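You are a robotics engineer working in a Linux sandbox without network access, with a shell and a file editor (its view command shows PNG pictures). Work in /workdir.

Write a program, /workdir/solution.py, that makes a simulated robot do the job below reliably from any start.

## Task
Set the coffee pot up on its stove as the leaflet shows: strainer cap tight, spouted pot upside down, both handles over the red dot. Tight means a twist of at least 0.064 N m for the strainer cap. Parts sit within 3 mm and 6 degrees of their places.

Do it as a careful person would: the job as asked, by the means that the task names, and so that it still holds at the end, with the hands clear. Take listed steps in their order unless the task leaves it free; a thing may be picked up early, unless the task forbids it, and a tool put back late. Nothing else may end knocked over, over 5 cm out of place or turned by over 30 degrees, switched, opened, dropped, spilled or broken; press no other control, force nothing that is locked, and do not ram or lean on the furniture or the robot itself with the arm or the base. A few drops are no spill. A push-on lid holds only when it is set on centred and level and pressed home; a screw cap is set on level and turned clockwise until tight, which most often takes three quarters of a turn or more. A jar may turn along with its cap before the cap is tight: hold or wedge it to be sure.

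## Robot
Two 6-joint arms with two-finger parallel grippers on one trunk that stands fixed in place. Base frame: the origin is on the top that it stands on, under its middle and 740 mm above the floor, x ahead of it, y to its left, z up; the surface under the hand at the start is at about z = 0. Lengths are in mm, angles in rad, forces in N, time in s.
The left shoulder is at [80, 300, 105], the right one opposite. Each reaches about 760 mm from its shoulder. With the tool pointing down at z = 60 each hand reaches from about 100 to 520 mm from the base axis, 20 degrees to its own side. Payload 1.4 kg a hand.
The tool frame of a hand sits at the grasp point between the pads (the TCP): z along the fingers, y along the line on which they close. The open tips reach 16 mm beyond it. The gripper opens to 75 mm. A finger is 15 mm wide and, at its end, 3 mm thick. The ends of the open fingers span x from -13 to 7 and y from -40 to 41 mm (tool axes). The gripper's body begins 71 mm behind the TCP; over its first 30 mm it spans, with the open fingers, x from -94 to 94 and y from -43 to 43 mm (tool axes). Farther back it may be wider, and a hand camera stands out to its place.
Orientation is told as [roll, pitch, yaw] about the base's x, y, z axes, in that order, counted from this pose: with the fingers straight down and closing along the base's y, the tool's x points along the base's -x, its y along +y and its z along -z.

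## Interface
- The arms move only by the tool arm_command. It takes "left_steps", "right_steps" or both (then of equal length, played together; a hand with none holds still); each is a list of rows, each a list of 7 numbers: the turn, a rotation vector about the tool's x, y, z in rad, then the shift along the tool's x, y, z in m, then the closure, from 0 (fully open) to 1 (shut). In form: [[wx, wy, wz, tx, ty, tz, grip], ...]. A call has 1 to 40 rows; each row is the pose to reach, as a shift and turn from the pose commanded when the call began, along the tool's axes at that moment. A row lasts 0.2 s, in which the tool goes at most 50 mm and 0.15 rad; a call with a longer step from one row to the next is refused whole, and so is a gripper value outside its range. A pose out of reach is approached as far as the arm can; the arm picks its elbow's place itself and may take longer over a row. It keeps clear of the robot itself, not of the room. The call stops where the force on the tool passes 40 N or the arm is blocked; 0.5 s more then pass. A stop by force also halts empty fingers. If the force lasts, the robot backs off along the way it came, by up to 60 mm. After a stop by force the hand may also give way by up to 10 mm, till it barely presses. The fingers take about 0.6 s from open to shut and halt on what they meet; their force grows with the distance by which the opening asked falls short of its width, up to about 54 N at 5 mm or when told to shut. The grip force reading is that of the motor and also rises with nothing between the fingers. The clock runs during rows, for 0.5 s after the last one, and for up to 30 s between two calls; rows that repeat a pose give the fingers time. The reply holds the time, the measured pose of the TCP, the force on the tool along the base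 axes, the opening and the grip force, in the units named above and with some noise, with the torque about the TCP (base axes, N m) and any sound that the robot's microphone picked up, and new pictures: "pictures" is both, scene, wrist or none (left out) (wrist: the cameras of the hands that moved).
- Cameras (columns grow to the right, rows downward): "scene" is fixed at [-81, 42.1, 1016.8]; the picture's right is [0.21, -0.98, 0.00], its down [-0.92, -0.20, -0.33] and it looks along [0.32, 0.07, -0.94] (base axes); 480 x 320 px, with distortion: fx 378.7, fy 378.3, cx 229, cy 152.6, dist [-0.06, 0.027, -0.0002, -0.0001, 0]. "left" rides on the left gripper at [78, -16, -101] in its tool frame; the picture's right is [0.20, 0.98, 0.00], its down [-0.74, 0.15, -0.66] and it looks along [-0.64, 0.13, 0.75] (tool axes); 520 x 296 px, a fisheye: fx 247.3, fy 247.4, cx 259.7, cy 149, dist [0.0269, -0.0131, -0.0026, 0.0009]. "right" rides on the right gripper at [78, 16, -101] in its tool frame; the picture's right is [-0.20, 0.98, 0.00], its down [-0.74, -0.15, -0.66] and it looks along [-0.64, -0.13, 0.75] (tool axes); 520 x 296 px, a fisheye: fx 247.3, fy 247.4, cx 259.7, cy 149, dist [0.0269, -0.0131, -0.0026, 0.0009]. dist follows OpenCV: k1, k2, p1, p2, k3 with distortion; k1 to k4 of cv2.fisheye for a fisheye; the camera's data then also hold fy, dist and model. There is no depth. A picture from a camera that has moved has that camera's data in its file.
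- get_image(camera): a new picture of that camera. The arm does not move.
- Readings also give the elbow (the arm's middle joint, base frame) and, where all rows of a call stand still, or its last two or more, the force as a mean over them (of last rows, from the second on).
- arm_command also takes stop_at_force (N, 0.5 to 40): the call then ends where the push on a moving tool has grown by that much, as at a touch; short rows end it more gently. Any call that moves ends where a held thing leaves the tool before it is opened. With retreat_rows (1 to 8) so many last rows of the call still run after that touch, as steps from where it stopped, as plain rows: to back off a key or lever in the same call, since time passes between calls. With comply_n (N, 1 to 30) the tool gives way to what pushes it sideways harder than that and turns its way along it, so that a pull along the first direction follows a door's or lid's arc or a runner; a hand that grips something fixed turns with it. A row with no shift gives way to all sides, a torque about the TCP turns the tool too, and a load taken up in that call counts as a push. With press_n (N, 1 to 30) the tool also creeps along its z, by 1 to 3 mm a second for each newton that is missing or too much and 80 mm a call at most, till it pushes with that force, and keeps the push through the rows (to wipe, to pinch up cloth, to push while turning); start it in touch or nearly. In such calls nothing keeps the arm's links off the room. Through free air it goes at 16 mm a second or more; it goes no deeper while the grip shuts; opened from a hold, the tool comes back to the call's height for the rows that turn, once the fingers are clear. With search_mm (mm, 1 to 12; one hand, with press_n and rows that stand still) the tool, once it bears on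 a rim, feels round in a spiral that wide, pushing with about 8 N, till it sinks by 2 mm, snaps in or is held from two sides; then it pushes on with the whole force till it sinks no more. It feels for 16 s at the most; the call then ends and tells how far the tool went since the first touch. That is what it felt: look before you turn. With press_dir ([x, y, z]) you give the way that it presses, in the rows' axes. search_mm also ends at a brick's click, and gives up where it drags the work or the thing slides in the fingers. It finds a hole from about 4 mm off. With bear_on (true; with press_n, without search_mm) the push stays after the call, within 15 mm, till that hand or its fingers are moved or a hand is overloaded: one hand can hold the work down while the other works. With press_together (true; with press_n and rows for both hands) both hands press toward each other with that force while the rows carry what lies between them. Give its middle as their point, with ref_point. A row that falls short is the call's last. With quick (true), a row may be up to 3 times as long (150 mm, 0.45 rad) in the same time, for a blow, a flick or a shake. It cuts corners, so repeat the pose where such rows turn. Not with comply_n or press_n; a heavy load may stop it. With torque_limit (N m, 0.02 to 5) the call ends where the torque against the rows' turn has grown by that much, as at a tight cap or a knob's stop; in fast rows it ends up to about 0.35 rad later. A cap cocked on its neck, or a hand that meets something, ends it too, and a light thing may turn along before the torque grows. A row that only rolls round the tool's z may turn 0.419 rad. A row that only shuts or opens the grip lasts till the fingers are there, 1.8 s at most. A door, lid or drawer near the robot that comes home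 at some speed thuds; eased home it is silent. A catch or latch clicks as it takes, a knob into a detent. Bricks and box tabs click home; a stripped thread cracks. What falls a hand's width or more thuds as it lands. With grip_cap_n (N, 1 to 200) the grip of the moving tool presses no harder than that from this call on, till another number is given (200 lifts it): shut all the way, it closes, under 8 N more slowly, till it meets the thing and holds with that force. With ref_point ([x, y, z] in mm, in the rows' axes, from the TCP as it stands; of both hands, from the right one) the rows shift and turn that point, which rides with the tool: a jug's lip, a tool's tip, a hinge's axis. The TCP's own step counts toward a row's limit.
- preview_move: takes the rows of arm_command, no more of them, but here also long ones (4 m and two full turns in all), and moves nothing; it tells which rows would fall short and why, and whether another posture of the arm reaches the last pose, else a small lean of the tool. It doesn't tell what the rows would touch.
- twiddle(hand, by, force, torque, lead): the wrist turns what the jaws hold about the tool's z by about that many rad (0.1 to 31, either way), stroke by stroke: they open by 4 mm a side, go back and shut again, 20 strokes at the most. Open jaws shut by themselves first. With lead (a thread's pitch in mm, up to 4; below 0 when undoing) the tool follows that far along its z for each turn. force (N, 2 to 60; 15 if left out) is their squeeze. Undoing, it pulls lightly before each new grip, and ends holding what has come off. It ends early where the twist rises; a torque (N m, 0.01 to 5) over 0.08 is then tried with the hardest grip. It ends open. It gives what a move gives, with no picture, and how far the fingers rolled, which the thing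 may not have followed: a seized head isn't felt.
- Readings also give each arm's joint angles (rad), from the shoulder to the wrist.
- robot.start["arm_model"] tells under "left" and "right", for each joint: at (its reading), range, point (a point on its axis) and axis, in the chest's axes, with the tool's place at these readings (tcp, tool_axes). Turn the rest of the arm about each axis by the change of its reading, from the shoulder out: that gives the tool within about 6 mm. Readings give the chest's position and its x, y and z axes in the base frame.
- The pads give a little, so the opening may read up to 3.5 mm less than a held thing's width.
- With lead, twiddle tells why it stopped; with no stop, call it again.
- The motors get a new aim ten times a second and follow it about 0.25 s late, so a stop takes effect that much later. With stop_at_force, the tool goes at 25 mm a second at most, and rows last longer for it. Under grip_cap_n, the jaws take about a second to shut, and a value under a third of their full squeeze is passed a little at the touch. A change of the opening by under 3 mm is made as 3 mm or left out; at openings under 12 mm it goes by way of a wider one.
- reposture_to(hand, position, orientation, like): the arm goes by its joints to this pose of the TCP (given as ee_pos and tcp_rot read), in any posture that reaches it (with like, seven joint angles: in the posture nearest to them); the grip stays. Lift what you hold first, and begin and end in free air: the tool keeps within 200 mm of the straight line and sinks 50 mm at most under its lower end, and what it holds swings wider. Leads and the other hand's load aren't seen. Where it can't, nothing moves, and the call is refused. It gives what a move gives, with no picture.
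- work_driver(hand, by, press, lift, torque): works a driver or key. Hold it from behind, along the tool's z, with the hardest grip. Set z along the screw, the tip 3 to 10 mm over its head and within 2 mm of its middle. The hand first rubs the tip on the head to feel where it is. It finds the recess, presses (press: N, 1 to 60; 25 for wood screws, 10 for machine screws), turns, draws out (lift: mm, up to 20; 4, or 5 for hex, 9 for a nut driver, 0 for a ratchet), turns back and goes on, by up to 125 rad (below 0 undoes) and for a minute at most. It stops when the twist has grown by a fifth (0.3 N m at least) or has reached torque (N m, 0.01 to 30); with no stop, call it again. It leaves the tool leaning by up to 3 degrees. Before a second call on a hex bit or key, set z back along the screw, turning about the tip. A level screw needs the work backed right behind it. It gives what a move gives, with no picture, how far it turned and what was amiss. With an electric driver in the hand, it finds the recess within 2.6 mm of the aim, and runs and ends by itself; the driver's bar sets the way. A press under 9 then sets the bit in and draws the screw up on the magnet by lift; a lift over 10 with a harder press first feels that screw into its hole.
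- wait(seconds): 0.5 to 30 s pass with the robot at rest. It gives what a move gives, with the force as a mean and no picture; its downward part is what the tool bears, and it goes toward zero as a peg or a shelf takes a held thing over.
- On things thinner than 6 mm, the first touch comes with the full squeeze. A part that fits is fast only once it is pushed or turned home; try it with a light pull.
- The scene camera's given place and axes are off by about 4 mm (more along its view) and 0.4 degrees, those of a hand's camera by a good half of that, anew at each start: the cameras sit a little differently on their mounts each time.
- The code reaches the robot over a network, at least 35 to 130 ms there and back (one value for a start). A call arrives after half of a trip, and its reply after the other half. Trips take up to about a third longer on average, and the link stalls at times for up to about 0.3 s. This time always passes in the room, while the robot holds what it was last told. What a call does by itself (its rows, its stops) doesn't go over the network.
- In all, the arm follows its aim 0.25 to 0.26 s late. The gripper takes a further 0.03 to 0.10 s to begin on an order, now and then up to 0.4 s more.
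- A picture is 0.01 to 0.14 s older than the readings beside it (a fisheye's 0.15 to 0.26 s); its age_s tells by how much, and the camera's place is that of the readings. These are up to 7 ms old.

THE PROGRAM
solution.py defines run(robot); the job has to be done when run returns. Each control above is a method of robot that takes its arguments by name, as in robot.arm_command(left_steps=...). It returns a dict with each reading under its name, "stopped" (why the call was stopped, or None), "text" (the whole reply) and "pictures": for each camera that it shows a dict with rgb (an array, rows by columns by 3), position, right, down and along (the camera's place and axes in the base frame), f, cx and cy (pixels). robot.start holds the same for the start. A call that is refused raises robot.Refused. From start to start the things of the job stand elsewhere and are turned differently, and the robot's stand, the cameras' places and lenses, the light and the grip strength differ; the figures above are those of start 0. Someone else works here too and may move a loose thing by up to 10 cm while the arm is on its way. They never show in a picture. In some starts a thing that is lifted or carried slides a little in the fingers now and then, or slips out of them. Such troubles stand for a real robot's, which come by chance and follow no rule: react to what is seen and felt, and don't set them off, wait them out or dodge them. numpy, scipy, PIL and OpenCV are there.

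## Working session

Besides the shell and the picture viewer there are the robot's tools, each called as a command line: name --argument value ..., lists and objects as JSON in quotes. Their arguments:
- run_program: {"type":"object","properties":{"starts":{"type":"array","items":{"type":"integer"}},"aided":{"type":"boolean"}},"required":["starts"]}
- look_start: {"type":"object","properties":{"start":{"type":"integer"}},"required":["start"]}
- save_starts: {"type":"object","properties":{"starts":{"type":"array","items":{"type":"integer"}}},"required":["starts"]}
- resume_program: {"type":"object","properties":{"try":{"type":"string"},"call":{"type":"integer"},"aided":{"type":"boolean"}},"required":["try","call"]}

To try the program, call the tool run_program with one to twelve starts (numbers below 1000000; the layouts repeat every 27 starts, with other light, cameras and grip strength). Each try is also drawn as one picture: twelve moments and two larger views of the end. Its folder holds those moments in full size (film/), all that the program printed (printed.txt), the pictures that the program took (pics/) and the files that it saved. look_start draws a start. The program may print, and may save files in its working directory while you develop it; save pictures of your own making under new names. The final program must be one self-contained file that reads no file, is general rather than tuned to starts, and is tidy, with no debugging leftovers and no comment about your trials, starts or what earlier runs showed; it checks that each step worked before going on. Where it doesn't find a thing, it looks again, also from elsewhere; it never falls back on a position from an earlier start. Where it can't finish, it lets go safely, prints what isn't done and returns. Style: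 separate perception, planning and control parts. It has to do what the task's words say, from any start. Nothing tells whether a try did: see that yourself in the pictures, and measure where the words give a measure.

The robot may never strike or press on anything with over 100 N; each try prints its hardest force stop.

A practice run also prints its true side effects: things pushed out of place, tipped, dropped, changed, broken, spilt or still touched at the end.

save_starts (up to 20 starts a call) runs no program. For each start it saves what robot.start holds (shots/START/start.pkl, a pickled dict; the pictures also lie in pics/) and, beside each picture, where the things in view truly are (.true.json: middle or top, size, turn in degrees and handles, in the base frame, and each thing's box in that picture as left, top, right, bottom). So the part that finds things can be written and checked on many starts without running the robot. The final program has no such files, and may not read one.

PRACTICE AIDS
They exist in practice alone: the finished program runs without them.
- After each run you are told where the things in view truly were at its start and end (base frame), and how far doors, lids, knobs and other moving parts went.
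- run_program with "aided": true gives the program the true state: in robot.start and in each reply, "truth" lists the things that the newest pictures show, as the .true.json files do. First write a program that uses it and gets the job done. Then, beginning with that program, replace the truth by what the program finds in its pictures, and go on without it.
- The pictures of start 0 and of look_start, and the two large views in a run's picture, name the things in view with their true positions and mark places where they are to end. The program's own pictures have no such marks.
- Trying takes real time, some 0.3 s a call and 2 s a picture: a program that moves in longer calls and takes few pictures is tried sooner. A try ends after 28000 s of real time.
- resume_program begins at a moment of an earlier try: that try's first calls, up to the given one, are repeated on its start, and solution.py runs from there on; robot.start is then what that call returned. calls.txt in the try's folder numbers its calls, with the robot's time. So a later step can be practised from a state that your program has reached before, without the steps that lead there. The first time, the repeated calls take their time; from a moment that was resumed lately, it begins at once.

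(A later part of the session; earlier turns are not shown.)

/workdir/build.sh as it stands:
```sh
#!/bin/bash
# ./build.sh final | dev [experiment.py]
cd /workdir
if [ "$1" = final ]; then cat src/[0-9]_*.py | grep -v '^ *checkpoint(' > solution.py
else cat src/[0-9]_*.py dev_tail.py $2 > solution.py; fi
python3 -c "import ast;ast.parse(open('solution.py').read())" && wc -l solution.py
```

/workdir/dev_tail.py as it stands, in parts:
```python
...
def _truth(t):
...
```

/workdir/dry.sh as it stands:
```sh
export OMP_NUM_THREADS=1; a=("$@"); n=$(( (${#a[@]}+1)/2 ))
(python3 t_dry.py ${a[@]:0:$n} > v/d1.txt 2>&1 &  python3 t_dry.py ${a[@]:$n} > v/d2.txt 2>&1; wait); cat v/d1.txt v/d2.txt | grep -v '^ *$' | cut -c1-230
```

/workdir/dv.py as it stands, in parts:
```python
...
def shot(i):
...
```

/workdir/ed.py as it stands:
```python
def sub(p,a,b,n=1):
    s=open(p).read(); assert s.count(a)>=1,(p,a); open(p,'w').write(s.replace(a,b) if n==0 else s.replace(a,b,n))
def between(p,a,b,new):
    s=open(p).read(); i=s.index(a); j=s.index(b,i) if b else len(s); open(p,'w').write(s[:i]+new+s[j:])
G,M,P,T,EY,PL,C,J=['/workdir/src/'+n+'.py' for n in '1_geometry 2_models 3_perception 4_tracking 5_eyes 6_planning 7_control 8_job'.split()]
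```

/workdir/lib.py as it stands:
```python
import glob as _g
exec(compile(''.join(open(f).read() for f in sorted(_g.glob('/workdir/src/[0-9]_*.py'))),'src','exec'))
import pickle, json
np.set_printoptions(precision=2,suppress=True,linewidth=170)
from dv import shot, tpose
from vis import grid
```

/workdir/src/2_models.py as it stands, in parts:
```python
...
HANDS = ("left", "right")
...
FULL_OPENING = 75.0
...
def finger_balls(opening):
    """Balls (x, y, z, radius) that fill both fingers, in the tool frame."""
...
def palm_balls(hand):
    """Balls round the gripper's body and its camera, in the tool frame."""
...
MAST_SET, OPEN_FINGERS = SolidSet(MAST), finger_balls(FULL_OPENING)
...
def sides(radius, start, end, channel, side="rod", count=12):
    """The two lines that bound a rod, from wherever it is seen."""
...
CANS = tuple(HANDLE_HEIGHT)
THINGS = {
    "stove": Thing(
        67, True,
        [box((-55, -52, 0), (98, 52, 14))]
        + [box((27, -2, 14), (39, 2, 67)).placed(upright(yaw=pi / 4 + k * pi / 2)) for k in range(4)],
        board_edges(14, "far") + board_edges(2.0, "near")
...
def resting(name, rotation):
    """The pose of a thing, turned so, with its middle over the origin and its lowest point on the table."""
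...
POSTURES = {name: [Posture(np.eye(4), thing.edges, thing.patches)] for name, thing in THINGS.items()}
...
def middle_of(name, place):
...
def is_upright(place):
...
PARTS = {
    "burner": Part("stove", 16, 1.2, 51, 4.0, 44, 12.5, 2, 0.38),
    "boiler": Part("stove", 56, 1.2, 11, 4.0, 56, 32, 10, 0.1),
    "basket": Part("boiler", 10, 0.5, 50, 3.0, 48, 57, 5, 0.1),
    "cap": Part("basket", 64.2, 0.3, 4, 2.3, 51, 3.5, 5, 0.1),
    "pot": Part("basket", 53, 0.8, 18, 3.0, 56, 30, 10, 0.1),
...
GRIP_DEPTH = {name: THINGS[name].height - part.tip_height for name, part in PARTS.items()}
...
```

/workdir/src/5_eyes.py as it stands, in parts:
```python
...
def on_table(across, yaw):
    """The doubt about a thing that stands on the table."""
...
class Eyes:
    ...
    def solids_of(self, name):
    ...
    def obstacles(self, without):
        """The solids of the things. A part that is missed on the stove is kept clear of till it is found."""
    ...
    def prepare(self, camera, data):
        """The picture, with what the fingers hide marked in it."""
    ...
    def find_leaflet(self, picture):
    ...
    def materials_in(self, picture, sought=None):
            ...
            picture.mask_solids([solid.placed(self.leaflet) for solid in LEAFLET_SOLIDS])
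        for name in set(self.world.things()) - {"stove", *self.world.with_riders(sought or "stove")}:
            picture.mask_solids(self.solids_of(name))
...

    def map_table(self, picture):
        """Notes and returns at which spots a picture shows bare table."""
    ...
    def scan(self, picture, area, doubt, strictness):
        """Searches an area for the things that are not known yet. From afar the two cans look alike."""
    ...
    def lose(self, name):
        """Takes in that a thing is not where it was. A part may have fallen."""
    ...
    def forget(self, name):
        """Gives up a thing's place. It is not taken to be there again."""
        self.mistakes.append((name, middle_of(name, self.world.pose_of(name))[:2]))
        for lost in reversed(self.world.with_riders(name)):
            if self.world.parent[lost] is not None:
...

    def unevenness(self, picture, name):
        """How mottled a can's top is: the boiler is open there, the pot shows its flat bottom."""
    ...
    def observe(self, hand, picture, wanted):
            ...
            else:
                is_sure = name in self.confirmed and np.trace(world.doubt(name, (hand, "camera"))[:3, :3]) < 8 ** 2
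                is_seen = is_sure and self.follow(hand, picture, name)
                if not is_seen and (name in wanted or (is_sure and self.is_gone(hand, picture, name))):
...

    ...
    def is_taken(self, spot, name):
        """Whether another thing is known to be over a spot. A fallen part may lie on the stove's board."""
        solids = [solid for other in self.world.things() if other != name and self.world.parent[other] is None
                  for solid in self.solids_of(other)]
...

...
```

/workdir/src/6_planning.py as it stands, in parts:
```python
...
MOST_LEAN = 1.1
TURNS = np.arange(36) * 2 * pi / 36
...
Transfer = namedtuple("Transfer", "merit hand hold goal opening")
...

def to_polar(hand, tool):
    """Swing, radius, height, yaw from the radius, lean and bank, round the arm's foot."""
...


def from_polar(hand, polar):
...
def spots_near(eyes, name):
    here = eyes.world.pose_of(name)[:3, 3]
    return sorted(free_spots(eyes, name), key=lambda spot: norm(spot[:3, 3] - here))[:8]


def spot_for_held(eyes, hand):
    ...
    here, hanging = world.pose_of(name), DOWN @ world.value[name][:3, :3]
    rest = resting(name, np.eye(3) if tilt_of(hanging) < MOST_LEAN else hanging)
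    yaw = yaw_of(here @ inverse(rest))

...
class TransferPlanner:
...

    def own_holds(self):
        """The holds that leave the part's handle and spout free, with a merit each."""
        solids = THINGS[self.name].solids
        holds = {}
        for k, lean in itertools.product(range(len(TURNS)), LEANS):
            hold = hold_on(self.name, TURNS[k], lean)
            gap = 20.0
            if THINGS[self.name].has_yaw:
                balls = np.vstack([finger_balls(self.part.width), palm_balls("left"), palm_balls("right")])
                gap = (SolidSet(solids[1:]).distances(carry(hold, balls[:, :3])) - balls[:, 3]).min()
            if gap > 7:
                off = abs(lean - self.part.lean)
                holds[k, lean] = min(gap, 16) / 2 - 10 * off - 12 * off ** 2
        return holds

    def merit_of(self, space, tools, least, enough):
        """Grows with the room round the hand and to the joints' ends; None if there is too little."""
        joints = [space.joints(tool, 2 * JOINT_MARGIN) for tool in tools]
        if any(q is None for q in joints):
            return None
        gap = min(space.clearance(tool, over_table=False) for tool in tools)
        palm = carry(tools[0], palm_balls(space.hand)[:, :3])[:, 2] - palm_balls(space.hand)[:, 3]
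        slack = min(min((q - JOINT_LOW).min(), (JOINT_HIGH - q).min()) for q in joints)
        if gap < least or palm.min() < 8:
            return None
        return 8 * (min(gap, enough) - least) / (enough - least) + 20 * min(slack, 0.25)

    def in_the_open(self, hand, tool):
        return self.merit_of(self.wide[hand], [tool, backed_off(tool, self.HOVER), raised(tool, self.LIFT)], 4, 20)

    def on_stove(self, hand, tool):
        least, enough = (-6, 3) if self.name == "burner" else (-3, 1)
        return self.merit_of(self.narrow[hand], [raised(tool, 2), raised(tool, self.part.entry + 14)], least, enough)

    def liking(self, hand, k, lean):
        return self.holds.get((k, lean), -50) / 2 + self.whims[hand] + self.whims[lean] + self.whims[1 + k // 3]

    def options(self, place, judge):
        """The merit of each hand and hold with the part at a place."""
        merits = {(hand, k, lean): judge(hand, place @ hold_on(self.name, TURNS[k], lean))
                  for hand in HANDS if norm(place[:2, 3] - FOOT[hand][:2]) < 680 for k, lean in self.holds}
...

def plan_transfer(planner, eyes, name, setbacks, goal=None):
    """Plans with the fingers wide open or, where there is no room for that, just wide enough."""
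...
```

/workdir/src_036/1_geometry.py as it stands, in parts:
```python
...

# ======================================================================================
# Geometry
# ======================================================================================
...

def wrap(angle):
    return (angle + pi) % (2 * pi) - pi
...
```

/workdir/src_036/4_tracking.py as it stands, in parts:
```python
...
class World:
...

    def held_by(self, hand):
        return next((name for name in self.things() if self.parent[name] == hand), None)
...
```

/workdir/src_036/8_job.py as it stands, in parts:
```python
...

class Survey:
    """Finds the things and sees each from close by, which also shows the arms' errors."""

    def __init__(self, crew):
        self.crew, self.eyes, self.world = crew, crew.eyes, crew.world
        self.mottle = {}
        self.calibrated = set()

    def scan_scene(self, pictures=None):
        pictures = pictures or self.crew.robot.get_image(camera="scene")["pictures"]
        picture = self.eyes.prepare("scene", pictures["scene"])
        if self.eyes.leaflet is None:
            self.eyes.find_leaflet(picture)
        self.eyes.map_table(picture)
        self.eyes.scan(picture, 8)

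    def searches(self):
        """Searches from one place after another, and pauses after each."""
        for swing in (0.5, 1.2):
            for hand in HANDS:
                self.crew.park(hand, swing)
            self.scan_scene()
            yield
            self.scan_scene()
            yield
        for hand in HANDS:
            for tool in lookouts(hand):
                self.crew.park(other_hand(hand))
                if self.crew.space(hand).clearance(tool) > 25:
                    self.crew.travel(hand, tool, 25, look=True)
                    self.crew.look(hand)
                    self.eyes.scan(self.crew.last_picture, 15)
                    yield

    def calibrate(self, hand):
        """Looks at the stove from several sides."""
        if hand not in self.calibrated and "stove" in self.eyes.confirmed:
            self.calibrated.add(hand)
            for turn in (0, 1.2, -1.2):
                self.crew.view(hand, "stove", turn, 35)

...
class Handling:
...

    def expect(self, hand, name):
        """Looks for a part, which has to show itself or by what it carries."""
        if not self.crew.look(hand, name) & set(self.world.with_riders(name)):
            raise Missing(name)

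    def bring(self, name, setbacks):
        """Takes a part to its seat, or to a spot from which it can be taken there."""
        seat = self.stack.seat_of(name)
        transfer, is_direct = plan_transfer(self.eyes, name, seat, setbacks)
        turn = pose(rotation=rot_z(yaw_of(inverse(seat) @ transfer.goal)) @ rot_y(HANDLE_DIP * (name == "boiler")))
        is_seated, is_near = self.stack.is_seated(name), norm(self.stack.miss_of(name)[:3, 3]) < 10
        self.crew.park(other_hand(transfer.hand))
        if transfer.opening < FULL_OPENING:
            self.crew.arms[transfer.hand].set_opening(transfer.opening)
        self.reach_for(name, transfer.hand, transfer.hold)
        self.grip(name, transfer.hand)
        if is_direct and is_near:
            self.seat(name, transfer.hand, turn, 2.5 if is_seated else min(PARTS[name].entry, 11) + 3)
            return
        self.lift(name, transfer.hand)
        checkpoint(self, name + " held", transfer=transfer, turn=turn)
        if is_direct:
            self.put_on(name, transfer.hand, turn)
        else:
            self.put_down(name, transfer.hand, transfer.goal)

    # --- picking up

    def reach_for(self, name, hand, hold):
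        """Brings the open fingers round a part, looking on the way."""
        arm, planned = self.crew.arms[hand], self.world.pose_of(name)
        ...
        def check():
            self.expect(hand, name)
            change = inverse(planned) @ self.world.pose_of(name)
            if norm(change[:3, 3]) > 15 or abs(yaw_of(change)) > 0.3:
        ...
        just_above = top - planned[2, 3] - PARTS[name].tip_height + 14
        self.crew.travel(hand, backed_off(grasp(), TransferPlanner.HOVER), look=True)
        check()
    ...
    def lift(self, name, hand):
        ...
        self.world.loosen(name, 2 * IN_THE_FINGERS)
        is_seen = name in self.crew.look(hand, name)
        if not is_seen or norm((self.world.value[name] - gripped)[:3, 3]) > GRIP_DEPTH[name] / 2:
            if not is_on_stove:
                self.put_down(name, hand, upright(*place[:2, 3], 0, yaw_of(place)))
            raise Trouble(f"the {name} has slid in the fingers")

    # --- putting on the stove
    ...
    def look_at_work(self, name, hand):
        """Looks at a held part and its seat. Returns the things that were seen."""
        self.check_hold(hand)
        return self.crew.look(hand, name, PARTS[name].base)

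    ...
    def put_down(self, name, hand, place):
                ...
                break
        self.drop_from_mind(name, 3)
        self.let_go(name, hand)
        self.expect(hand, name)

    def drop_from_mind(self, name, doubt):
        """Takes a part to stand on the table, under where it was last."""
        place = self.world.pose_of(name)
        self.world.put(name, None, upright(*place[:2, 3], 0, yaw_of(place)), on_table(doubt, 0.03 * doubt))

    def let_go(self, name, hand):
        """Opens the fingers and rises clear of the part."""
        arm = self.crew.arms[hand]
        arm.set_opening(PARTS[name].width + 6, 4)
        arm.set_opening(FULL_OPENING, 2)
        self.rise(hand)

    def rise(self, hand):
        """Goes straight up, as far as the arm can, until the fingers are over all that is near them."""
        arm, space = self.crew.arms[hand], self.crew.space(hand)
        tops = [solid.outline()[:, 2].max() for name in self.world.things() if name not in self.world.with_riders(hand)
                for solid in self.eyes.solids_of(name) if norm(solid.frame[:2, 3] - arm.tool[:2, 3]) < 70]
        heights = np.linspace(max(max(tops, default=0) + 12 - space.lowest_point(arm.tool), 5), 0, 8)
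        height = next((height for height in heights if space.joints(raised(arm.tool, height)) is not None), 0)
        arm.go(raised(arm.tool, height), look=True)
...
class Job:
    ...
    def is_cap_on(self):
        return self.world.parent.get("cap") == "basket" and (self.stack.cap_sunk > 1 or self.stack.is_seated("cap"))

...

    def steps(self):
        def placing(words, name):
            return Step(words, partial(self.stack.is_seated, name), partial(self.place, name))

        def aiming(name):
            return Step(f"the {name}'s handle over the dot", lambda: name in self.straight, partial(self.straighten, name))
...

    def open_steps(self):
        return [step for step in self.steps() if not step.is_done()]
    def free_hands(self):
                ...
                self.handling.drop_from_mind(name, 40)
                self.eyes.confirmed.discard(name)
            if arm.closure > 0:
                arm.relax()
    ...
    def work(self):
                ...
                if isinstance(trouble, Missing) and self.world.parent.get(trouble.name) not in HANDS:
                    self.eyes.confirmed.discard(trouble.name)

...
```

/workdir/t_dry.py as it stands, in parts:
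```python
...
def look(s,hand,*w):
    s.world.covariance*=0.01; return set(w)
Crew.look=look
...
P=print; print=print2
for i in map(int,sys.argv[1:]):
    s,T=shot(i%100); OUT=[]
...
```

```bash
cd /workdir && python3 - <<'E'
from ed import *
sub(EY,'''- {"stove", *self.world.with_riders(sought or "stove")}:''','''- {"stove", *self.world.with_riders(sought)}:''')
sub(EY,'''                is_sure = name in self.confirmed and np.trace(world.doubt(name, (hand, "camera"))[:3, :3]) < 8 ** 2
''','''                is_sure = (name not in self.fallen - self.confirmed
                           and np.trace(world.doubt(name, (hand, "camera"))[:3, :3]) < 8 ** 2)
''')
between(J,'class Survey:','# ======================================================================================\n# The job: handling','''class Survey:
    """Finds the things and sees each from close by, which also shows the arms' errors."""

    def __init__(self, crew):
        self.crew, self.eyes, self.world = crew, crew.eyes, crew.world
        self.search, self.strictness = Search(self.eyes), 1.0
        self.mottle = {}
        self.calibrated = set()

    def scan_scene(self, pictures=None):
        pictures = pictures or self.crew.robot.get_image(camera="scene")["pictures"]
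        picture = self.eyes.prepare("scene", pictures["scene"])
        if self.eyes.leaflet is None:
            self.eyes.find_leaflet(picture)
        self.search.note(picture)
        self.eyes.scan(picture, TABLE_AREA, 8, self.strictness)

    def scan_spot(self, spot):
        """Searches round a spot of the table with the camera of a hand."""
        for hand in hands_near(spot):
            if self.crew.face(hand, spot, 25, distances=(190, 250, 140)):
                self.crew.look(hand)
                self.search.note(self.crew.last_picture)
                self.eyes.scan(self.crew.last_picture, (*(spot[:2] - 220), *(spot[:2] + 220)), 15, self.strictness)
                return

    def searches(self):
        """Searches from one place after another, and pauses after each."""
        for swing in (0.5, 1.2):
            for hand in HANDS:
                self.crew.park(hand, swing)
            self.scan_scene()
            yield
            self.scan_scene()
            yield
        for _ in range(12):
            self.scan_spot(self.search.next_spot())
            yield

    def calibrate(self, hand):
        """Looks at the stove from several sides."""
        if hand not in self.calibrated and "stove" in self.eyes.confirmed:
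            self.calibrated.add(hand)
            for turn in (0, 1.2, -1.2):
                self.crew.view(hand, "stove", turn, 35)

    def sightings(self, name):
        """Looks at a thing from one side after another. Yields its pose whenever it is seen."""
        for hand in hands_near(self.world.pose_of(name)[:3, 3]):
            self.calibrate(hand)
            for turn in (-0.4, 0.8, -1.2):
                if self.crew.view(hand, name, turn, 35 if name == "stove" else 25):
                    yield self.world.pose_of(name)

    def confirm(self, name):
        """Sees a find twice in the same pose, or gives it up."""
        last, mottles = None, []
        for place in self.sightings(name):
            if name in CANS and self.world.parent[name] is None and is_upright(place):
                mottles.append(self.eyes.unevenness(self.crew.last_picture, name))
                self.mottle[name] = np.mean(mottles[-2:])
            if last is not None and is_alike(last, place, 20, 0.4):
                self.eyes.confirmed.add(name)
                self.eyes.fallen -= {name} if is_upright(place) else set()
                return
            last = place
        self.eyes.forget(name)

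    def tell_cans_apart(self):
        are_standing = all(self.world.parent[name] is None and name not in self.eyes.fallen for name in CANS)
        if are_standing and self.mottle["pot"] > self.mottle["boiler"]:
            places = [self.world.pose_of(name) for name in CANS]
            for name, place in zip(CANS, places[::-1]):
                self.world.put(name, None, place, on_table(3, 0.25))
            self.mottle = dict(zip(CANS, sorted(self.mottle.values(), reverse=True)))

    def confirm_finds(self):
        """Sees to the stove first, by which the hands' cameras are set right."""
        finds = [name for name in self.world.things() if name not in self.eyes.confirmed]
        for name in sorted(finds, key=lambda name: (name != "stove", hands_near(self.world.pose_of(name)[:3, 3]))):
            if name in self.world.things():
                self.confirm(name)

    def complete(self):
        """Goes on until every thing is confirmed. After a search in vain, it accepts fainter signs."""
        searches = self.searches()
        while len(self.eyes.confirmed) < len(THINGS):
            if next(searches, True):
                self.strictness, self.eyes.mistakes = max(self.strictness - 0.15, 0.55), []
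                missing = ", ".join(name for name in THINGS if name not in self.eyes.confirmed)
                raise Trouble(f"could not find the {missing}")
            self.confirm_finds()
        self.search, self.strictness, self.eyes.mistakes = Search(self.eyes), 1.0, []
        self.tell_cans_apart()
        for hand in HANDS:
            self.calibrate(hand)


''')
sub(G,'''def wrap(angle):''','''def is_alike(one, other, shift, turn):
    twist = to_twist(inverse(one) @ other)
    return norm(twist[:3]) < shift and norm(twist[3:]) < turn


def wrap(angle):''')
between(J,'    def expect(self, hand, name):','    # --- picking up','''    def expect(self, hand, name):
        if not self.crew.sees(hand, name):
            raise Missing(name)

    def bring(self, name, setbacks):
        """Takes a part to its seat, or to a spot from which it can be taken there."""
        seat = self.stack.seat_of(name)
        transfer, is_direct = plan_transfer(TransferPlanner, self.eyes, name, setbacks, seat)
        turn = pose(rotation=rot_z(yaw_of(inverse(seat) @ transfer.goal)) @ rot_y(HANDLE_DIP * (name == "boiler")))
        is_seated, is_near = self.stack.is_seated(name), norm(self.stack.miss_of(name)[:3, 3]) < 10
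        self.take(name, transfer)
        if is_direct and is_near:
            self.seat(name, transfer.hand, turn, 2.5 if is_seated else min(PARTS[name].entry, 11) + 3)
            return
        self.lift(name, transfer.hand)
        checkpoint(self, name + " held", transfer=transfer, turn=turn)
        if is_direct:
            self.put_on(name, transfer.hand, turn)
        else:
            self.put_down(name, transfer.hand, transfer.goal)

    def stand_aside(self, name, setbacks):
        """Stands a part on a free spot of the table or, if it has fallen, turns it toward that."""
        transfer, _ = plan_transfer(AsidePlanner, self.eyes, name, setbacks)
        self.take(name, transfer)
        self.lift(name, transfer.hand)
        checkpoint(self, name + " held", transfer=transfer)
        self.put_down(name, transfer.hand, transfer.goal)

''')
sub(J,'''    def reach_for(self, name, hand, hold):''','''    def take(self, name, transfer):
        self.crew.park(other_hand(transfer.hand))
        if transfer.opening < FULL_OPENING:
            self.crew.arms[transfer.hand].set_opening(transfer.opening)
        self.reach_for(name, transfer.hand, transfer.hold)
        self.grip(name, transfer.hand)

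    def reach_for(self, name, hand, hold):''')
between(J,'            change = inverse(planned) @','        self.crew.travel(hand, backed_off(grasp(), T','''            if not is_alike(planned, self.world.pose_of(name), 15, 0.35):
                raise Trouble(f"the {name} has been moved")

        top = max(solid.outline()[:, 2].max() for rider in self.world.with_riders(name)
                  for solid in self.eyes.solids_of(rider))
        just_above = top - carry(grasp(), OPEN_FINGERS[:, :3])[:, 2].min() + 15
''')
sub(J,'''        is_seen = name in self.crew.look(hand, name)
        if not is_seen or norm((self.world.value[name] - gripped)[:3, 3]) > GRIP_DEPTH[name] / 2:
            if not is_on_stove:
                self.put_down(name, hand, upright(*place[:2, 3], 0, yaw_of(place)))
''','''        is_seen = name in self.crew.look(hand, name)
        has_slid = not is_seen or norm((self.world.value[name] - gripped)[:3, 3]) > GRIP_DEPTH[name] / 2
        if has_slid and name not in self.eyes.fallen:
            if not is_on_stove:
                self.put_down(name, hand, level(place))
''')
sub(J,'''        """Looks at a held part and its seat. Returns the things that were seen."""
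        self.check_hold(hand)
        return self.crew.look(hand, name, PARTS[name].base)''','''        """Looks at a held part and its seat, which may have moved unless it is the basket. Returns what was seen."""
        self.check_hold(hand)
        return self.crew.look(hand, name, *{PARTS[name].base} - {"basket"})''')
between(J,'        self.drop_from_mind(name, 3)','    def rise(self, hand):','''        self.drop_from_mind(name, 3)
        self.let_go(name, hand)
        if name in self.eyes.fallen or not is_upright(place):
            self.eyes.lose(name)
        else:
            self.expect(hand, name)

    def drop_from_mind(self, name, doubt):
        """Takes a part to rest on the table, under where it was last."""
        place = self.world.pose_of(name)
        rest = resting(name, level(place)[:3, :3])
        self.world.put(name, None, pose(middle_of(name, place) * (1, 1, 0)) @ rest, on_table(doubt, 0.03 * doubt))

    def let_go(self, name, hand):
        """Opens the fingers and rises clear of the part. From a part that had fallen, they draw back first."""
        arm = self.crew.arms[hand]
        arm.set_opening(PARTS[name].width + 6, 4)
        arm.set_opening(FULL_OPENING, 2)
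        if name in self.eyes.fallen:
            arm.go(backed_off(arm.tool, 45))
        self.rise(hand)

''')
sub(J,'''        return self.world.parent.get("cap") == "basket" and (self.stack.cap_sunk > 1 or self.stack.is_seated("cap"))''','''        return self.stack.is_on("cap") and (self.stack.cap_sunk > 1 or self.stack.is_seated("cap"))''')
sub(J,'''    def steps(self):
''','''    def finish(self):
        """Straightens the pot. If the boiler has gone astray under it, the pot comes off again."""
        self.straighten("pot")
        if (self.stack.off_axis() > 2.9 or self.stack.off_dot("boiler") > radians(5.3)) and self.setbacks < 2:
            self.straight.clear()
            self.handling.stand_aside("pot", self.setbacks)

    def toppled(self):
        return [name for name in PARTS if self.world.parent.get(name, "") is None and not is_upright(self.world.pose_of(name))]

    def right_toppled(self):
        name = self.toppled()[0]
        self.eyes.fallen.add(name)
        self.handling.stand_aside(name, self.setbacks // 2)

    def steps(self):
''')
between(J,'        def aiming(name):','    def open_steps','''        return [Step("every part upright", lambda: not self.toppled(), self.right_toppled),
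                placing("the burner in its ring", "burner"),
                placing("the boiler on the posts", "boiler"),
                placing("the basket in the boiler", "basket"),
                Step("the cap on the basket", self.is_cap_on, self.place_cap),
                Step("the cap tight", lambda: self.stack.is_cap_tight, self.tighten_cap),
                Step("the boiler's handle over the dot", lambda: "boiler" in self.straight, partial(self.straighten, "boiler")),
                placing("the pot on top", "pot"),
                Step("the pot's handle over the dot", lambda: "pot" in self.straight, self.finish)]

''')
sub(J,'''                self.eyes.confirmed.discard(name)
            if arm''','''                self.eyes.lose(name)
            if arm''')
sub(J,'''                    self.eyes.confirmed.discard(trouble.name)''','''                    self.eyes.lose(trouble.name)''')
E
grep -n "tilt_of" src/1_geometry.py; ./dry.sh 0 4 12 13 104 113
```

```text
97:def tilt_of(matrix):
 0 st(211,  46) 26s  bur:r0.38/34 boi:l0.12/32 bas:l0.38/30 {0.8s} cap:l0.25/32 {1.1s} 
    !!Setback: the stove is not where it was
 cap:r0.25/35 cap:l0.25/38 cap:l0.25/46 cap:l0.25/61 cap:l0.38/66 {1.0s} cap:l0.25/66 cap:r0.25/83 
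    !!Not done: the cap on the basket; the cap tight; the boiler's handle ov
 4 st(122,-119) 29s  bur:l0.38/34 boi:l0.25/31 bas:l0.38/28 cap:l0.38/30 
    !!Setback: the stove is not where it was
 cap:r0.12/35 cap:l0.38/42 cap:r0.25/44 {0.8s} cap:l0.52/61 cap:l0.38/70 cap:l-0.30/67 cap:r0.25/79 {1.3s} 
    !!Not done: the cap on the basket; the cap tight; the boiler's handle ov
12 st(182,  53) 26s  bur:l0.38/34 boi:l0.12/30 bas:l0.38/29 cap:l0.25/32 
    !!Setback: the stove is not where it was
 cap:r0.25/39 cap:r0.38/41 cap:r0.25/47 cap:l0.25/63 cap:r0.38/71 cap:l0.25/65 cap:l0.12/81 
    !!Not done: the cap on the basket; the cap tight; the boiler's handle ov
13 st(305, 168) 21s  bur:l0.38/34 boi:l0.12/34 bas:l0.38/30 cap:l0.12/28 
    !!Setback: the stove is not where it was
 cap:l0.25/38 cap:l0.38/41 cap:l0.25/48 cap:l0.25/65 cap:l0.38/71 cap:l0.25/67 {1.1s} cap:l0.12/82 
    !!Not done: the cap on the basket; the cap tight; the boiler's handle ov
104 st(122,-119) 30s  bur:l0.38/34 boi:l0.25/30 bas:l0.38/28 cap:l0.38/30 
    !!Setback: the stove is not where it was
 cap:r0.12/35 {1.6s} cap:l0.38/42 cap:r0.25/44 {1.2s} cap:l0.52/61 cap:l0.38/70 cap:l-0.30/68 {1.2s} cap:r0.12/81 
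    !!Not done: the cap on the basket; the cap tight; the boiler's handle ov
 {1.6s}
113 st(305, 168) 28s  {0.8s} bur:l0.38/34 boi:l0.12/32 bas:l0.38/30 {4.4s} cap:r0.38/28 cap:l0.25/32 
    !!Setback: the stove is not where it was
 cap:l0.25/37 cap:l0.38/41 cap:l0.25/48 cap:l0.25/65 cap:l0.38/71 cap:l0.25/65 {0.9s} cap:l0.25/80 
    !!Not done: the cap on the basket; the cap tight; the boiler's handle ov
```

```bash
cd /workdir && python3 - <<'E'
from ed import *
sub('/workdir/t_dry.py',"s.world.covariance*=0.01; return set(w)","s.world.covariance*=0.01; return set(s.world.things())")
sub(T,'''    def held_by(self, hand):''','''    def is_loose(self, name):
        return name in self.parent and self.parent[name] is None

    def held_by(self, hand):''')
sub(J,'if self.world.parent.get(name, "") is None and not is_upright(self.world.pose_of(name))]','if self.world.is_loose(name) and not is_upright(self.world.pose_of(name))]')
sub(J,"self.world.parent[name] is None","self.world.is_loose(name)",0)
sub(EY,"self.world.parent[name] is None","self.world.is_loose(name)",0)
sub(EY,"self.world.parent[other] is None","self.world.is_loose(other)",0)
sub(J,'''            self.straight.clear()
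            self.handling.stand_aside("pot", self.setbacks)
''','''            self.handling.stand_aside("pot", self.setbacks)
            self.straight.clear()
''')
sub(EY,'''        """Gives up a thing's place. It is not taken to be there again."""
        self.mistakes.append((name, middle_of(name, self.world.pose_of(name))[:2]))
''','''        """Gives up a thing's place. It is not taken to be there again, and the part under it is in doubt."""
        self.mistakes.append((name, middle_of(name, self.world.pose_of(name))[:2]))
        if self.world.parent[name] in PARTS:
            self.lose(self.world.parent[name])
''')
between(PL,'    def own_holds(self):\n        """Holds from all sides','def plan_transfer(','''    def own_holds(self):
        """Holds from all sides in which the fingers touch only the part's round wall, with a merit each."""
        thing, holds = THINGS[self.name], []
        whole, closed = SolidSet(thing.solids), finger_balls(self.part.width)
        on_the_way = np.vstack([finger_balls(self.opening) - (0, 0, back, 0) for back in (0, 10, 22)]
                               + [palm_balls(hand) for hand in HANDS])
        for turn, lean, lower in itertools.product(TURNS, np.arange(-15, 16) * 0.2, (0, 11, 22, 33)):
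            hold = raised(hold_on(self.name, turn, lean), -lower) @ pose((0, 0, (11 - self.part.depth) * (lower > 0)))
            if 8 < carry(hold, (0, 0, 5))[2] < thing.height + 4:
                extras = whole.distances(carry(hold, closed[:, :3]))[1:] - closed[:, 3]
                gap = min(extras.min(initial=8), (whole.distances(carry(hold, on_the_way[:, :3])) - on_the_way[:, 3]).min())
                if gap > 2.5:
                    holds.append((hold, gap - lower / 8 + self.random.uniform(0, 2 * self.setbacks)))
        return holds

    def merit_at(self, hand, tool):
        """The merit of a pose of the open hand over the table; 0 if it cannot be taken."""
        if not points_down(tool) or abs(tool[2, 1]) > 0.6 or self.wide[hand].lowest_point(tool) < 4:
            return 0.0
        return max((self.in_the_open(hand, tool) or -9) + 9 - 12 * abs(tool[2, 1]) - 4 * tool[2, 0] ** 2, 0.0)

    def picks(self, place, holds):
        for (hold, liking), hand in itertools.product(holds, HANDS):
            merit = self.merit_at(hand, place @ hold)
            if merit:
                yield Transfer(merit + liking + self.whims[hand], hand, hold, None, self.opening)

    def can_be_stood_up(self, place):
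        holds = [(hold, 0) for hold, _ in self.holds if points_down(hold)]
        return any(pick.merit > 15 for pick in self.picks(place, holds))

    def tilted(self, hold, tilt):
        return resting(self.name, cv2.Rodrigues(tilt * hold[:3, 1])[0])

    def goals(self, pick, tilt, spots):
        """Places at which a hand can let the part go with a tilt."""
        rest, lying = self.tilted(pick.hold, tilt), self.tilted(pick.hold, np.sign(tilt) * pi / 2)
        for spot, yaw in itertools.product(spots, (0, 0.5, -0.5, 1, -1, 1.5, -1.5)):
            turned = spot @ upright(yaw=yaw - to_polar(pick.hand, spot @ rest @ pick.hold)[3])
            if (self.merit_at(pick.hand, turned @ rest @ pick.hold) > 12 and self.has_room(turned @ rest)
                    and (abs(tilt) < 1 or self.can_be_stood_up(turned @ lying))):
                yield turned @ rest

    def plan(self, _=None):
        picks = sorted(self.picks(level(self.world.pose_of(self.name)), self.holds), key=lambda pick: -pick.merit)
        spots = spots_near(self.eyes, self.name)
        for tilts in self.TILTS:
            moves = ((pick, tilt) for pick in picks for tilt in tilts if points_down(self.tilted(pick.hold, tilt) @ pick.hold))
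            for pick, tilt in itertools.islice(moves, 16):
                for goal in self.goals(pick, tilt, spots):
                    return pick._replace(goal=goal), False
        return None, False


''')
sub(PL,'''def to_polar(hand, tool):''','''def points_down(tool):
    return -tool[2, 2] > cos(MOST_LEAN)


def to_polar(hand, tool):''')
sub(PL,"np.eye(3) if tilt_of(hanging) < MOST_LEAN else hanging","np.eye(3) if points_down(world.value[name]) else hanging")
E
cat > t_right.py <<'E'
# kinematic test of righting: python3 t_right.py name posture n
src=open('t_dry.py').read(); exec(src[:src.index("for i in map(int")])
name,pk,N=sys.argv[1],int(sys.argv[2]),int(sys.argv[3]); ok=0
def checkpoint(h,label,**k):
    if 'transfer' in k:
        t=k['transfer']; tool=JOB.world.pose_of(t.hand); a=to_polar(t.hand,tool); b=to_polar(t.hand,t.goal@t.hold)
        OUT.append('%s[z%.0f lean %.1f b%.1f>%.1f tilt %.0f]'%(t.hand[0],carry(t.hold,(0,0,8))[2],a[4],a[5],b[4],np.degrees(tilt_of(t.goal))))
for i in range(N):
    rnd=np.random.default_rng(i); s,T=shot(i%27); OUT=[]
    for k in (27,54):
        if os.path.exists(f'shots/{i%27+k}'): T={**shot(i%27+k)[1],**T}
    r=R(); r.start=s; JOB=job=Job(r); t0=time.time(); w=job.world
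    pic=job.eyes.prepare('scene',s['pictures']['scene']); job.eyes.find_leaflet(pic); job.eyes.map_table(pic)
    for n in THINGS: w.put(n,None,upright(*T[n][:2],0,T[n][2]),on_table(1,.01)); job.eyes.confirmed.add(n)
    for b in PARTS:
        if b==name: break
        w.put(b,PARTS[b].base,upright(z=PARTS[b].seat),on_table(1,.01))
    others=SolidSet(job.eyes.obstacles([name])+job.eyes.fixtures)
    while 1:
        f=rnd.uniform(); xy=f*T[name][:2]+(1-f)*T['stove'][:2]+rnd.normal(size=2)*50; pl=upright(*xy,0,rnd.uniform(0,6.3))@POSTURES[name][pk].rest
        if min(others.distances(x.placed(pl).outline()).min() for x in THINGS[name].solids)>3: break
    w.put(name,None,pl,on_table(1,.01))
    for h in HANDS: job.crew.park(h)
    for k in range(5):
        try: job.setbacks=k; job.free_hands(); job.right_toppled()
        except Trouble as x: OUT.append('!'+str(x)[:40]); continue
        p=w.pose_of(name); tl=tilt_of(p)
        if tl<.3: ok+=1; break
        ax=np.cross((0,0,1),p[:3,2]); w.put(name,None,pose(middle_of(name,p)*(1,1,0))@resting(name,cv2.Rodrigues(unit(ax)*(pi/2-tl))[0]@p[:3,:3]),on_table(1,.01))
    else: OUT.append('FAILED')
    if 'FAILED' in OUT or len(sys.argv)>4: P(i,xy.round(),'%.0fs'%(time.time()-t0),' '.join(dict.fromkeys(OUT))[:200],flush=True)
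P(name,pk,ok,'of',N)
E
export OMP_NUM_THREADS=1; (./dry.sh 0 4 12 13 104 113; (timeout 400 python3 t_right.py basket 1 12 v > v/r1.txt 2>&1 & timeout 400 python3 t_right.py basket 3 8 v > v/r2.txt 2>&1; wait); cat v/r1.txt v/r2.txt)
```

```text
 0 st(211,  46) 16s  bur:r0.38/34 boi:l0.12/32 bas:l0.38/30 {0.8s} cap:l0.25/32 {1.2s} [screw l l0.25 15] pot:l-0.30/24 
    route left m12 [ -0.89 437.32  71.14   1.89  -0.3 ] c15 (solid 18/25 at [ 60. 300.  55.] ball 2: 39) -> [ -1.04 293.49 209.14  -2.15  -0.3 ] c17 (solid 18/25 at [ 60. 300.  55.] ball 2: 51)
 {1.0s} 
    route left m20 [ -1.04 293.49 209.    -2.15  -0.3 ] c17 (solid 13/28 at [211.  47. 149.] ball 28: 17) -> [ -1.03 225.02 233.42   0.     0.4 ] c47 (solid 21/28 at [ 60. 300.  55.] ball 2: 47)
 4 st(122,-119) 17s  bur:l0.38/34 boi:l0.25/31 bas:l0.38/28 cap:l0.38/30 [screw r l0.25 13] pot:r0.38/22
12 st(182,  53) 9s  bur:l0.38/34 boi:l0.12/30 bas:l0.38/29 cap:l0.25/32 [screw l l0.25 16] pot:l0.38/30
13 st(305, 168) 9s  bur:l0.38/34 boi:l0.12/34 bas:l0.38/30 cap:l0.12/28 [screw l l0.25 16] pot:l0.38/27
104 st(122,-119) 16s  bur:l0.38/34 boi:l0.25/30 bas:l0.38/28 cap:l0.38/30 [screw r l0.12 13] pot:r0.38/23
113 st(305, 168) 15s  {0.8s} bur:l0.38/34 boi:l0.12/32 bas:l0.38/30 {4.2s} cap:r0.38/28 cap:l0.25/32 [screw l l0.38 15] pot:l0.52/25
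0 [257. 239.] 47s !no hand can move the basket to where it  FAILED
1 [248. 175.] 49s !no hand can move the basket to where it  FAILED
2 [390. 133.] 55s !no hand can move the basket to where it  FAILED
3 [225. 258.] 58s !no hand can move the basket to where it  FAILED
4 [471. 282.] 48s !no hand can move the basket to where it  FAILED
5 [325.  94.] 52s !no hand can move the basket to where it  FAILED
6 [342. 118.] 47s !no hand can move the basket to where it  FAILED
7 [111. 160.] 11s !no hand can move the basket to where it  FAILED
0 [257. 239.] 25s !no hand can move the basket to where it  FAILED
1 [248. 175.] 30s !no hand can move the basket to where it  FAILED
2 [390. 133.] 26s !no hand can move the basket to where it  FAILED
3 [225. 258.] 21s !no hand can move the basket to where it  FAILED
4 [471. 282.] 23s !no hand can move the basket to where it  FAILED
5 [325.  94.] 48s !no hand can move the basket to where it  FAILED
6 [342. 118.] 29s !no hand can move the basket to where it  FAILED
7 [111. 160.] 29s !no hand can move the basket to where it  FAILED
basket 3 0 of 8
```

```bash
cd /workdir && nproc && python3 - <<'E'
from ed import *
sub(PL,'''        whole, closed = SolidSet(thing.solids), finger_balls(self.part.width)
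''','''        whole, closed = SolidSet(thing.solids), finger_balls(self.part.width)
        juts_out = [norm(solid.outline()[:, :2]).max() > self.part.width / 2 + 3 for solid in thing.solids]
''')
sub(PL,"carry(hold, closed[:, :3]))[1:] - closed","carry(hold, closed[:, :3]))[juts_out] - closed")
E
export OMP_NUM_THREADS=1; (timeout 280 python3 t_right.py basket 1 16 v > v/r1.txt 2>&1 & timeout 280 python3 t_right.py basket 3 10 v > v/r2.txt 2>&1; wait); cat v/r1.txt v/r2.txt
```

```text
2
0 [257. 239.] 2s l[z66 lean -0.3 b-0.0>0.9 tilt 14]
1 [248. 175.] 4s l[z28 lean -0.1 b0.0>-0.0 tilt 90] l[z67 lean -0.5 b0.4>1.0 tilt 0]
2 [390. 133.] 5s {1.4s} r[z67 lean -0.5 b0.0>1.0 tilt 0] {1.8s}
3 [225. 258.] 4s l[z29 lean 0.1 b0.0>0.2 tilt 90] l[z66 lean -0.4 b-0.2>1.0 tilt 14]
4 [471. 282.] 3s l[z27 lean -0.7 b-0.0>-0.6 tilt 90] l[z67 lean -0.6 b0.0>1.0 tilt 0]
5 [325.  94.] 7s l[z29 lean 0.1 b0.0>0.2 tilt 90] l[z29 lean 0.2 b-0.0>0.2 tilt 90] l[z29 lean 0.2 b0.0>0.2 tilt 90] FAILED
6 [342. 118.] 2s l[z67 lean -0.5 b-0.4>1.0 tilt 0]
7 [111. 160.] 2s l[z67 lean -0.5 b-0.2>1.0 tilt 0]
8 [  97. -107.] 5s {3.0s} r[z67 lean -0.5 b0.0>1.0 tilt 0]
9 [ 345. -137.] 3s l[z66 lean -0.3 b0.2>1.0 tilt 14] {1.4s}
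10 [ 321. -122.] 2s r[z67 lean -0.4 b0.6>1.0 tilt 0]
11 [284. 142.] 5s l[z28 lean 0.7 b0.0>0.6 tilt 90] r[z67 lean -0.6 b0.2>1.0 tilt 0] {1.6s}
12 [234. 128.] 4s l[z65 lean -0.1 b-0.4>-0.2 tilt 90] r[z67 lean -0.6 b0.2>1.0 tilt 0] {1.4s}
13 [309. 355.] 7s l[z29 lean 0.1 b0.0>0.2 tilt 90] l[z28 lean -0.0 b-0.0>-0.0 tilt 90] l[z28 lean -0.0 b0.0>-0.0 tilt 90] l[z65 lean 0.8 b0.0>0.8 tilt 90] FAILED
14 [ 439. -403.] 2s r[z67 lean -0.5 b0.0>1.0 tilt 0]
15 [334. 230.] 2s l[z66 lean -0.3 b-0.4>1.0 tilt 14]
basket 1 14 of 16
0 [257. 239.] 7s l[z27 lean -0.7 b0.0>0.8 tilt 90] r[z67 lean -0.6 b-0.0>1.0 tilt 0] {2.2s}
1 [248. 175.] 6s l[z25 lean -0.3 b-0.0>0.9 tilt 109] r[z67 lean -0.6 b0.0>1.0 tilt 0] {1.5s}
2 [390. 133.] 6s l[z25 lean -0.3 b-0.0>0.9 tilt 109] r[z67 lean -0.5 b0.4>1.0 tilt 0] {1.6s}
3 [225. 258.] 23s !no hand can move the basket to where it  l[z25 lean -0.3 b-0.0>0.9 tilt 109] FAILED
4 [471. 282.] 4s l[z25 lean -0.3 b0.0>0.9 tilt 109] l[z66 lean -0.3 b0.4>1.0 tilt 14]
5 [325.  94.] 5s l[z27 lean -0.7 b0.0>0.8 tilt 90] r[z67 lean -0.5 b0.4>1.0 tilt 0]
6 [342. 118.] 8s l[z25 lean -0.3 b0.0>0.9 tilt 109] l[z28 lean 0.6 b-0.0>0.6 tilt 90] l[z27 lean 0.8 b-0.0>0.8 tilt 90] FAILED
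7 [111. 160.] 6s r[z27 lean -0.7 b0.0>0.8 tilt 90] {1.9s} l[z67 lean -0.6 b-0.0>1.0 tilt 0]
8 [  97. -107.] 10s r[z36 lean -0.3 b-0.0>0.9 tilt 109] l[z67 lean -0.5 b-0.4>1.0 tilt 0] {1.9s}
9 [ 345. -137.] 16s !no hand can move the basket to where it  r[z27 lean -0.7 b-0.0>0.8 tilt 90] {1.2s} l[z67 lean -0.8 b-0.0>0.8 tilt 0]
basket 3 8 of 10
```

```bash
cd /workdir && cat > t_r2.py <<'E'
src=open('t_right.py').read()
src=src.replace("for i in range(N):","for i in [N]:").replace("try: job.setbacks=k;","""p=AsidePlanner(job.eyes,name,k//2,75); pk_=sorted(p.picks(w.pose_of(name),p.holds),key=lambda x:-x.merit); up=[x for x in pk_ if points_down(x.hold)]
        sp=spots_near(job.eyes,name)
        P(k,w.pose_of(name)[:3,3].round(),len(p.holds),len(pk_),len(up),[(x.hand[0],round(x.merit),round(to_polar('left',x.hold)[4],1),len(list(p.goals(x,0,sp)))) for x in up[:8]],[tuple(s_[:2,3]) for s_ in sp])
        try: job.setbacks=k;""")
exec(src)
E
export OMP_NUM_THREADS=1; python3 t_r2.py basket 1 5 v | sed 's/np.float64//g' | cut -c1-330 & python3 t_r2.py basket 1 13 v > v/r2.txt; wait; sed 's/np.float64//g' v/r2.txt | cut -c1-330
```

```text
0 [353. 113.  26.] 1260 19 0 [] [((360.0), (100.0)), ((360.0), (200.0)), ((360.0), (20.0)), ((300.0), (240.0)), ((360.0), (280.0)), ((280.0), (-40.0)), ((200.0), (240.0)), ((180.0), (-20.0))]
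1 [388.  81.  28.] 1260 23 3 [('l', 20, (-0.8), 0), ('l', 19, (-0.6), 0), ('l', 19, (-0.8), 0)] [((360.0), (100.0)), ((360.0), (20.0)), ((360.0), (200.0)), ((280.0), (-40.0)), ((300.0), (240.0)), ((360.0), (280.0)), ((180.0), (-20.0)), ((220.0), (-80.0))]
2 [388.  81.  28.] 1260 23 3 [('l', 21, (-0.8), 0), ('l', 21, (-0.6), 0), ('l', 20, (-0.8), 0)] [((360.0), (100.0)), ((360.0), (20.0)), ((360.0), (200.0)), ((280.0), (-40.0)), ((300.0), (240.0)), ((360.0), (280.0)), ((180.0), (-20.0)), ((220.0), (-80.0))]
3 [388.  81.  28.] 1260 23 3 [('l', 21, (-0.8), 0), ('l', 21, (-0.6), 0), ('l', 20, (-0.8), 0)] [((360.0), (100.0)), ((360.0), (20.0)), ((360.0), (200.0)), ((280.0), (-40.0)), ((300.0), (240.0)), ((360.0), (280.0)), ((180.0), (-20.0)), ((220.0), (-80.0))]
4 [388.  81.  28.] 1260 23 3 [('l', 23, (-0.8), 0), ('l', 21, (-0.8), 0), ('l', 21, (-0.6), 0)] [((360.0), (100.0)), ((360.0), (20.0)), ((360.0), (200.0)), ((280.0), (-40.0)), ((300.0), (240.0)), ((360.0), (280.0)), ((180.0), (-20.0)), ((220.0), (-80.0))]
5 [325.  94.] 12s l[z29 lean 0.1 b0.0>0.2 tilt 90] l[z29 lean 0.2 b-0.0>0.2 tilt 90] l[z29 lean 0.2 b0.0>0.2 tilt 90] FAILED
basket 1 0 of 5
0 [340. 369.  26.] 1260 15 0 [] [((320.0), (380.0)), ((360.0), (320.0)), ((240.0), (380.0)), ((200.0), (320.0)), ((160.0), (380.0)), ((180.0), (220.0)), ((160.0), (140.0)), ((300.0), (40.0))]
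1 [343. 405.  28.] 1260 19 3 [('l', 24, (-0.8), 0), ('l', 20, (-0.8), 0), ('l', 19, (-0.8), 0)] [((320.0), (380.0)), ((360.0), (320.0)), ((240.0), (380.0)), ((200.0), (320.0)), ((160.0), (380.0)), ((180.0), (220.0)), ((160.0), (140.0)), ((300.0), (40.0))]
2 [343. 405.  28.] 1260 19 3 [('l', 25, (-0.8), 0), ('l', 21, (-0.8), 0), ('l', 19, (-0.8), 0)] [((320.0), (380.0)), ((360.0), (320.0)), ((240.0), (380.0)), ((200.0), (320.0)), ((160.0), (380.0)), ((180.0), (220.0)), ((160.0), (140.0)), ((300.0), (40.0))]
3 [343. 405.  28.] 1260 19 3 [('l', 25, (-0.8), 0), ('l', 21, (-0.8), 0), ('l', 19, (-0.8), 0)] [((320.0), (380.0)), ((360.0), (320.0)), ((240.0), (380.0)), ((200.0), (320.0)), ((160.0), (380.0)), ((180.0), (220.0)), ((160.0), (140.0)), ((300.0), (40.0))]
4 [343. 405.  28.] 1260 19 3 [('l', 28, (-0.8), 0), ('l', 23, (-0.8), 0), ('l', 22, (-0.8), 0)] [((320.0), (380.0)), ((360.0), (320.0)), ((240.0), (380.0)), ((200.0), (320.0)), ((160.0), (380.0)), ((180.0), (220.0)), ((160.0), (140.0)), ((300.0), (40.0))]
13 [309. 355.] 12s l[z29 lean 0.1 b0.0>0.2 tilt 90] l[z28 lean -0.0 b-0.0>-0.0 tilt 90] l[z28 lean -0.0 b0.0>-0.0 tilt 90] l[z65 lean 0.8 b0.0>0.8 tilt 90] FAILED
basket 1 0 of 13
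```

```bash
cd /workdir && python3 - <<'E'
from ed import *
sub(PL,'''        holds = [(hold, 0) for hold, _ in self.holds if points_down(hold)]
''','''        """Whether a part there can be taken in a hold that leans forward once the part stands."""
        holds = [(hold, 0) for hold, _ in self.holds if points_down(hold) and hold[2, 0] < 0]
''')
sub(PL,"(0, 0.5, -0.5, 1, -1, 1.5, -1.5)):","(0, 0.5, -0.5, 1, -1, 1.5, -1.5, 1.9, -1.9)):")
sub(PL,"norm(spot[:3, 3] - here))[:8]","norm(spot[:3, 3] - here))[:12]")
E
export OMP_NUM_THREADS=1; ( (timeout 280 python3 t_right.py basket 1 27; timeout 200 python3 t_right.py boiler 1 16 v) > v/r1.txt 2>&1 & (timeout 200 python3 t_right.py basket 3 14; timeout 170 python3 t_right.py boiler 2 10 v; timeout 170 python3 t_right.py pot 1 8 v) > v/r2.txt 2>&1; wait); cat v/r1.txt v/r2.txt | cut -c1-170
```

```text
basket 1 27 of 27
0 [316. 444.] 2s l[z41 lean 0.2 b0.0>-0.4 tilt 0]
1 [256.  70.] 2s l[z42 lean 0.2 b-0.0>0.8 tilt 0]
2 [307. 105.] 2s l[z42 lean 0.2 b-0.0>0.8 tilt 0]
3 [218. 244.] 3s l[z41 lean 0.2 b0.0>-0.4 tilt 0]
4 [276. 273.] 2s l[z42 lean 0.2 b0.0>0.8 tilt 0]
5 [185. 216.] 2s r[z42 lean 0.4 b0.0>1.0 tilt 0]
6 [232. 275.] 2s l[z41 lean 0.2 b0.0>-0.4 tilt 0]
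7 [338. 175.] 2s l[z41 lean -0.2 b-0.0>0.4 tilt 0]
8 [198. -90.] 2s r[z41 lean 0.2 b-0.0>-0.4 tilt 0]
9 [164.  99.] 2s l[z42 lean 0.2 b0.0>0.8 tilt 0]
10 [137. -39.] 3s l[z41 lean 0.2 b0.0>-0.4 tilt 0]
11 [250. 212.] 2s l[z40 lean 0.4 b0.0>-0.2 tilt 0]
12 [277. 119.] 2s r[z42 lean 0.4 b-0.0>1.0 tilt 0]
13 [ 24. 468.] 2s l[z42 lean 0.0 b0.1>0.6 tilt 0]
14 [ 368. -520.] 1s r[z42 lean 0.2 b-0.0>0.8 tilt 0]
15 [292. 119.] 2s l[z42 lean 0.2 b-0.0>0.8 tilt 0]
boiler 1 16 of 16
basket 3 14 of 14
0 [316. 444.] 3s l[z15 lean 0.2 b0.1>0.2 tilt 90] l[z8 lean -0.5 b-0.4>0.7 tilt 14]
1 [256.  70.] 2s l[z17 lean 0.6 b-0.1>-0.8 tilt 14]
2 [307. 105.] 3s l[z29 lean 0.7 b0.4>-0.8 tilt 0] {2.1s}
3 [218. 244.] 3s r[z17 lean 0.6 b-0.1>-0.8 tilt 14] {1.7s}
4 [227.  48.] 2s l[z29 lean 0.7 b0.4>-0.8 tilt 0]
5 [185. 216.] 1s l[z17 lean 0.6 b0.1>-0.7 tilt 14]
6 [232. 275.] 1s l[z29 lean 0.7 b0.4>-0.8 tilt 0]
7 [338. 175.] 1s l[z17 lean 0.6 b-0.1>-0.8 tilt 14]
8 [198. -90.] 6s r[z15 lean 0.2 b0.1>0.2 tilt 90] l[z29 lean 0.7 b0.5>-0.8 tilt 0] {3.3s}
9 [164.  99.] 2s l[z8 lean -0.5 b-0.3>0.7 tilt 14]
boiler 2 10 of 10
0 [329.  39.] 7s !no hand can move the pot to where it has FAILED
1 [ 89. -71.] 7s !no hand can move the pot to where it has FAILED
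2 [ 354. -189.] 7s !no hand can move the pot to where it has FAILED
3 [231. 214.] 7s !no hand can move the pot to where it has FAILED
4 [ 313. -152.] 7s !no hand can move the pot to where it has FAILED
5 [ 273. -123.] 7s !no hand can move the pot to where it has FAILED
6 [ 343. -249.] 6s !no hand can move the pot to where it has FAILED
7 [ 268. -171.] 6s !no hand can move the pot to where it has FAILED
pot 1 0 of 8
```

```bash
cd /workdir && cat > e11.py <<'E'
def _check(job,label):
    r=job.crew.robot.get_image(camera='scene'); T=dict(_truth(t) for t in r['truth'] if 'foot_top_z' in t)
    bad=[n for n in T if n in job.world.things() and T[n][4]<10 and norm(job.world.pose_of(n)[:2,3]-T[n][:2])>25]
    _print(label,'#%d'%_S['n'],'WRONG %s'%bad if bad else 'ok',end='; ')
def experiment(robot):
    job=Job(robot); crew,world,eyes=job.crew,job.world,job.eyes
    rnd=np.random.default_rng(int(abs(robot.start['left_ee_pos'][0])*10))
    job.survey.scan_scene(robot.start['pictures'])
    for k in range(3):
        try: job.survey.complete(); break
        except Trouble as x: _print('survey:',x,end='; ')
    _check(job,'survey')
    for name in ('basket','boiler'):
      try:
        p=TransferPlanner(eyes,name,0,FULL_OPENING); picks=p.options(level(world.pose_of(name)),p.in_the_open)
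        if not picks: continue
        hand,k,lean=max(picks,key=picks.get); arm=crew.arms[hand]
        job.handling.take(name,Transfer(0,hand,hold_on(name,TURNS[k],lean),None,75))
        pol=to_polar(hand,arm.tool)
        for h in np.arange(rnd.uniform(70,130),20,-10):
            t=from_polar(hand,pol+(0,0,h,0,rnd.uniform(0.3,0.6),0))
            if crew.space(hand).clearance(t)>5: break
        arm.go(raised(arm.tool,25)); arm.go(t,CARRYING); arm.set_opening(75,2); eyes.opening[hand]=0
        _print(name,'dropped #%d'%_S['n'],end=' ')
      except Trouble as x:
        _print(name,'setup trouble',x,end='; '); continue
      for k in range(7):
        try:
            job.free_hands(); job.survey.complete()
            _print('[%.0f/%s]'%(np.degrees(tilt_of(world.pose_of(name))),'%.0f'%_S['truth'][name][4] if name in _S['truth'] else '?'),end='')
            if not job.toppled(): _print(' UP #%d'%_S['n'],end='; '); break
            checkpoint(job,'right'); job.setbacks=k; job.right_toppled()
        except Trouble as x:
            _print('(%s)'%str(x)[:32],end='')
            if isinstance(x,Missing) and world.parent.get(x.name) not in HANDS: eyes.lose(x.name)
      else: _print(' FAILED',end='; '); break
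E
./build.sh dev e11.py
```

```text
2794 solution.py
```

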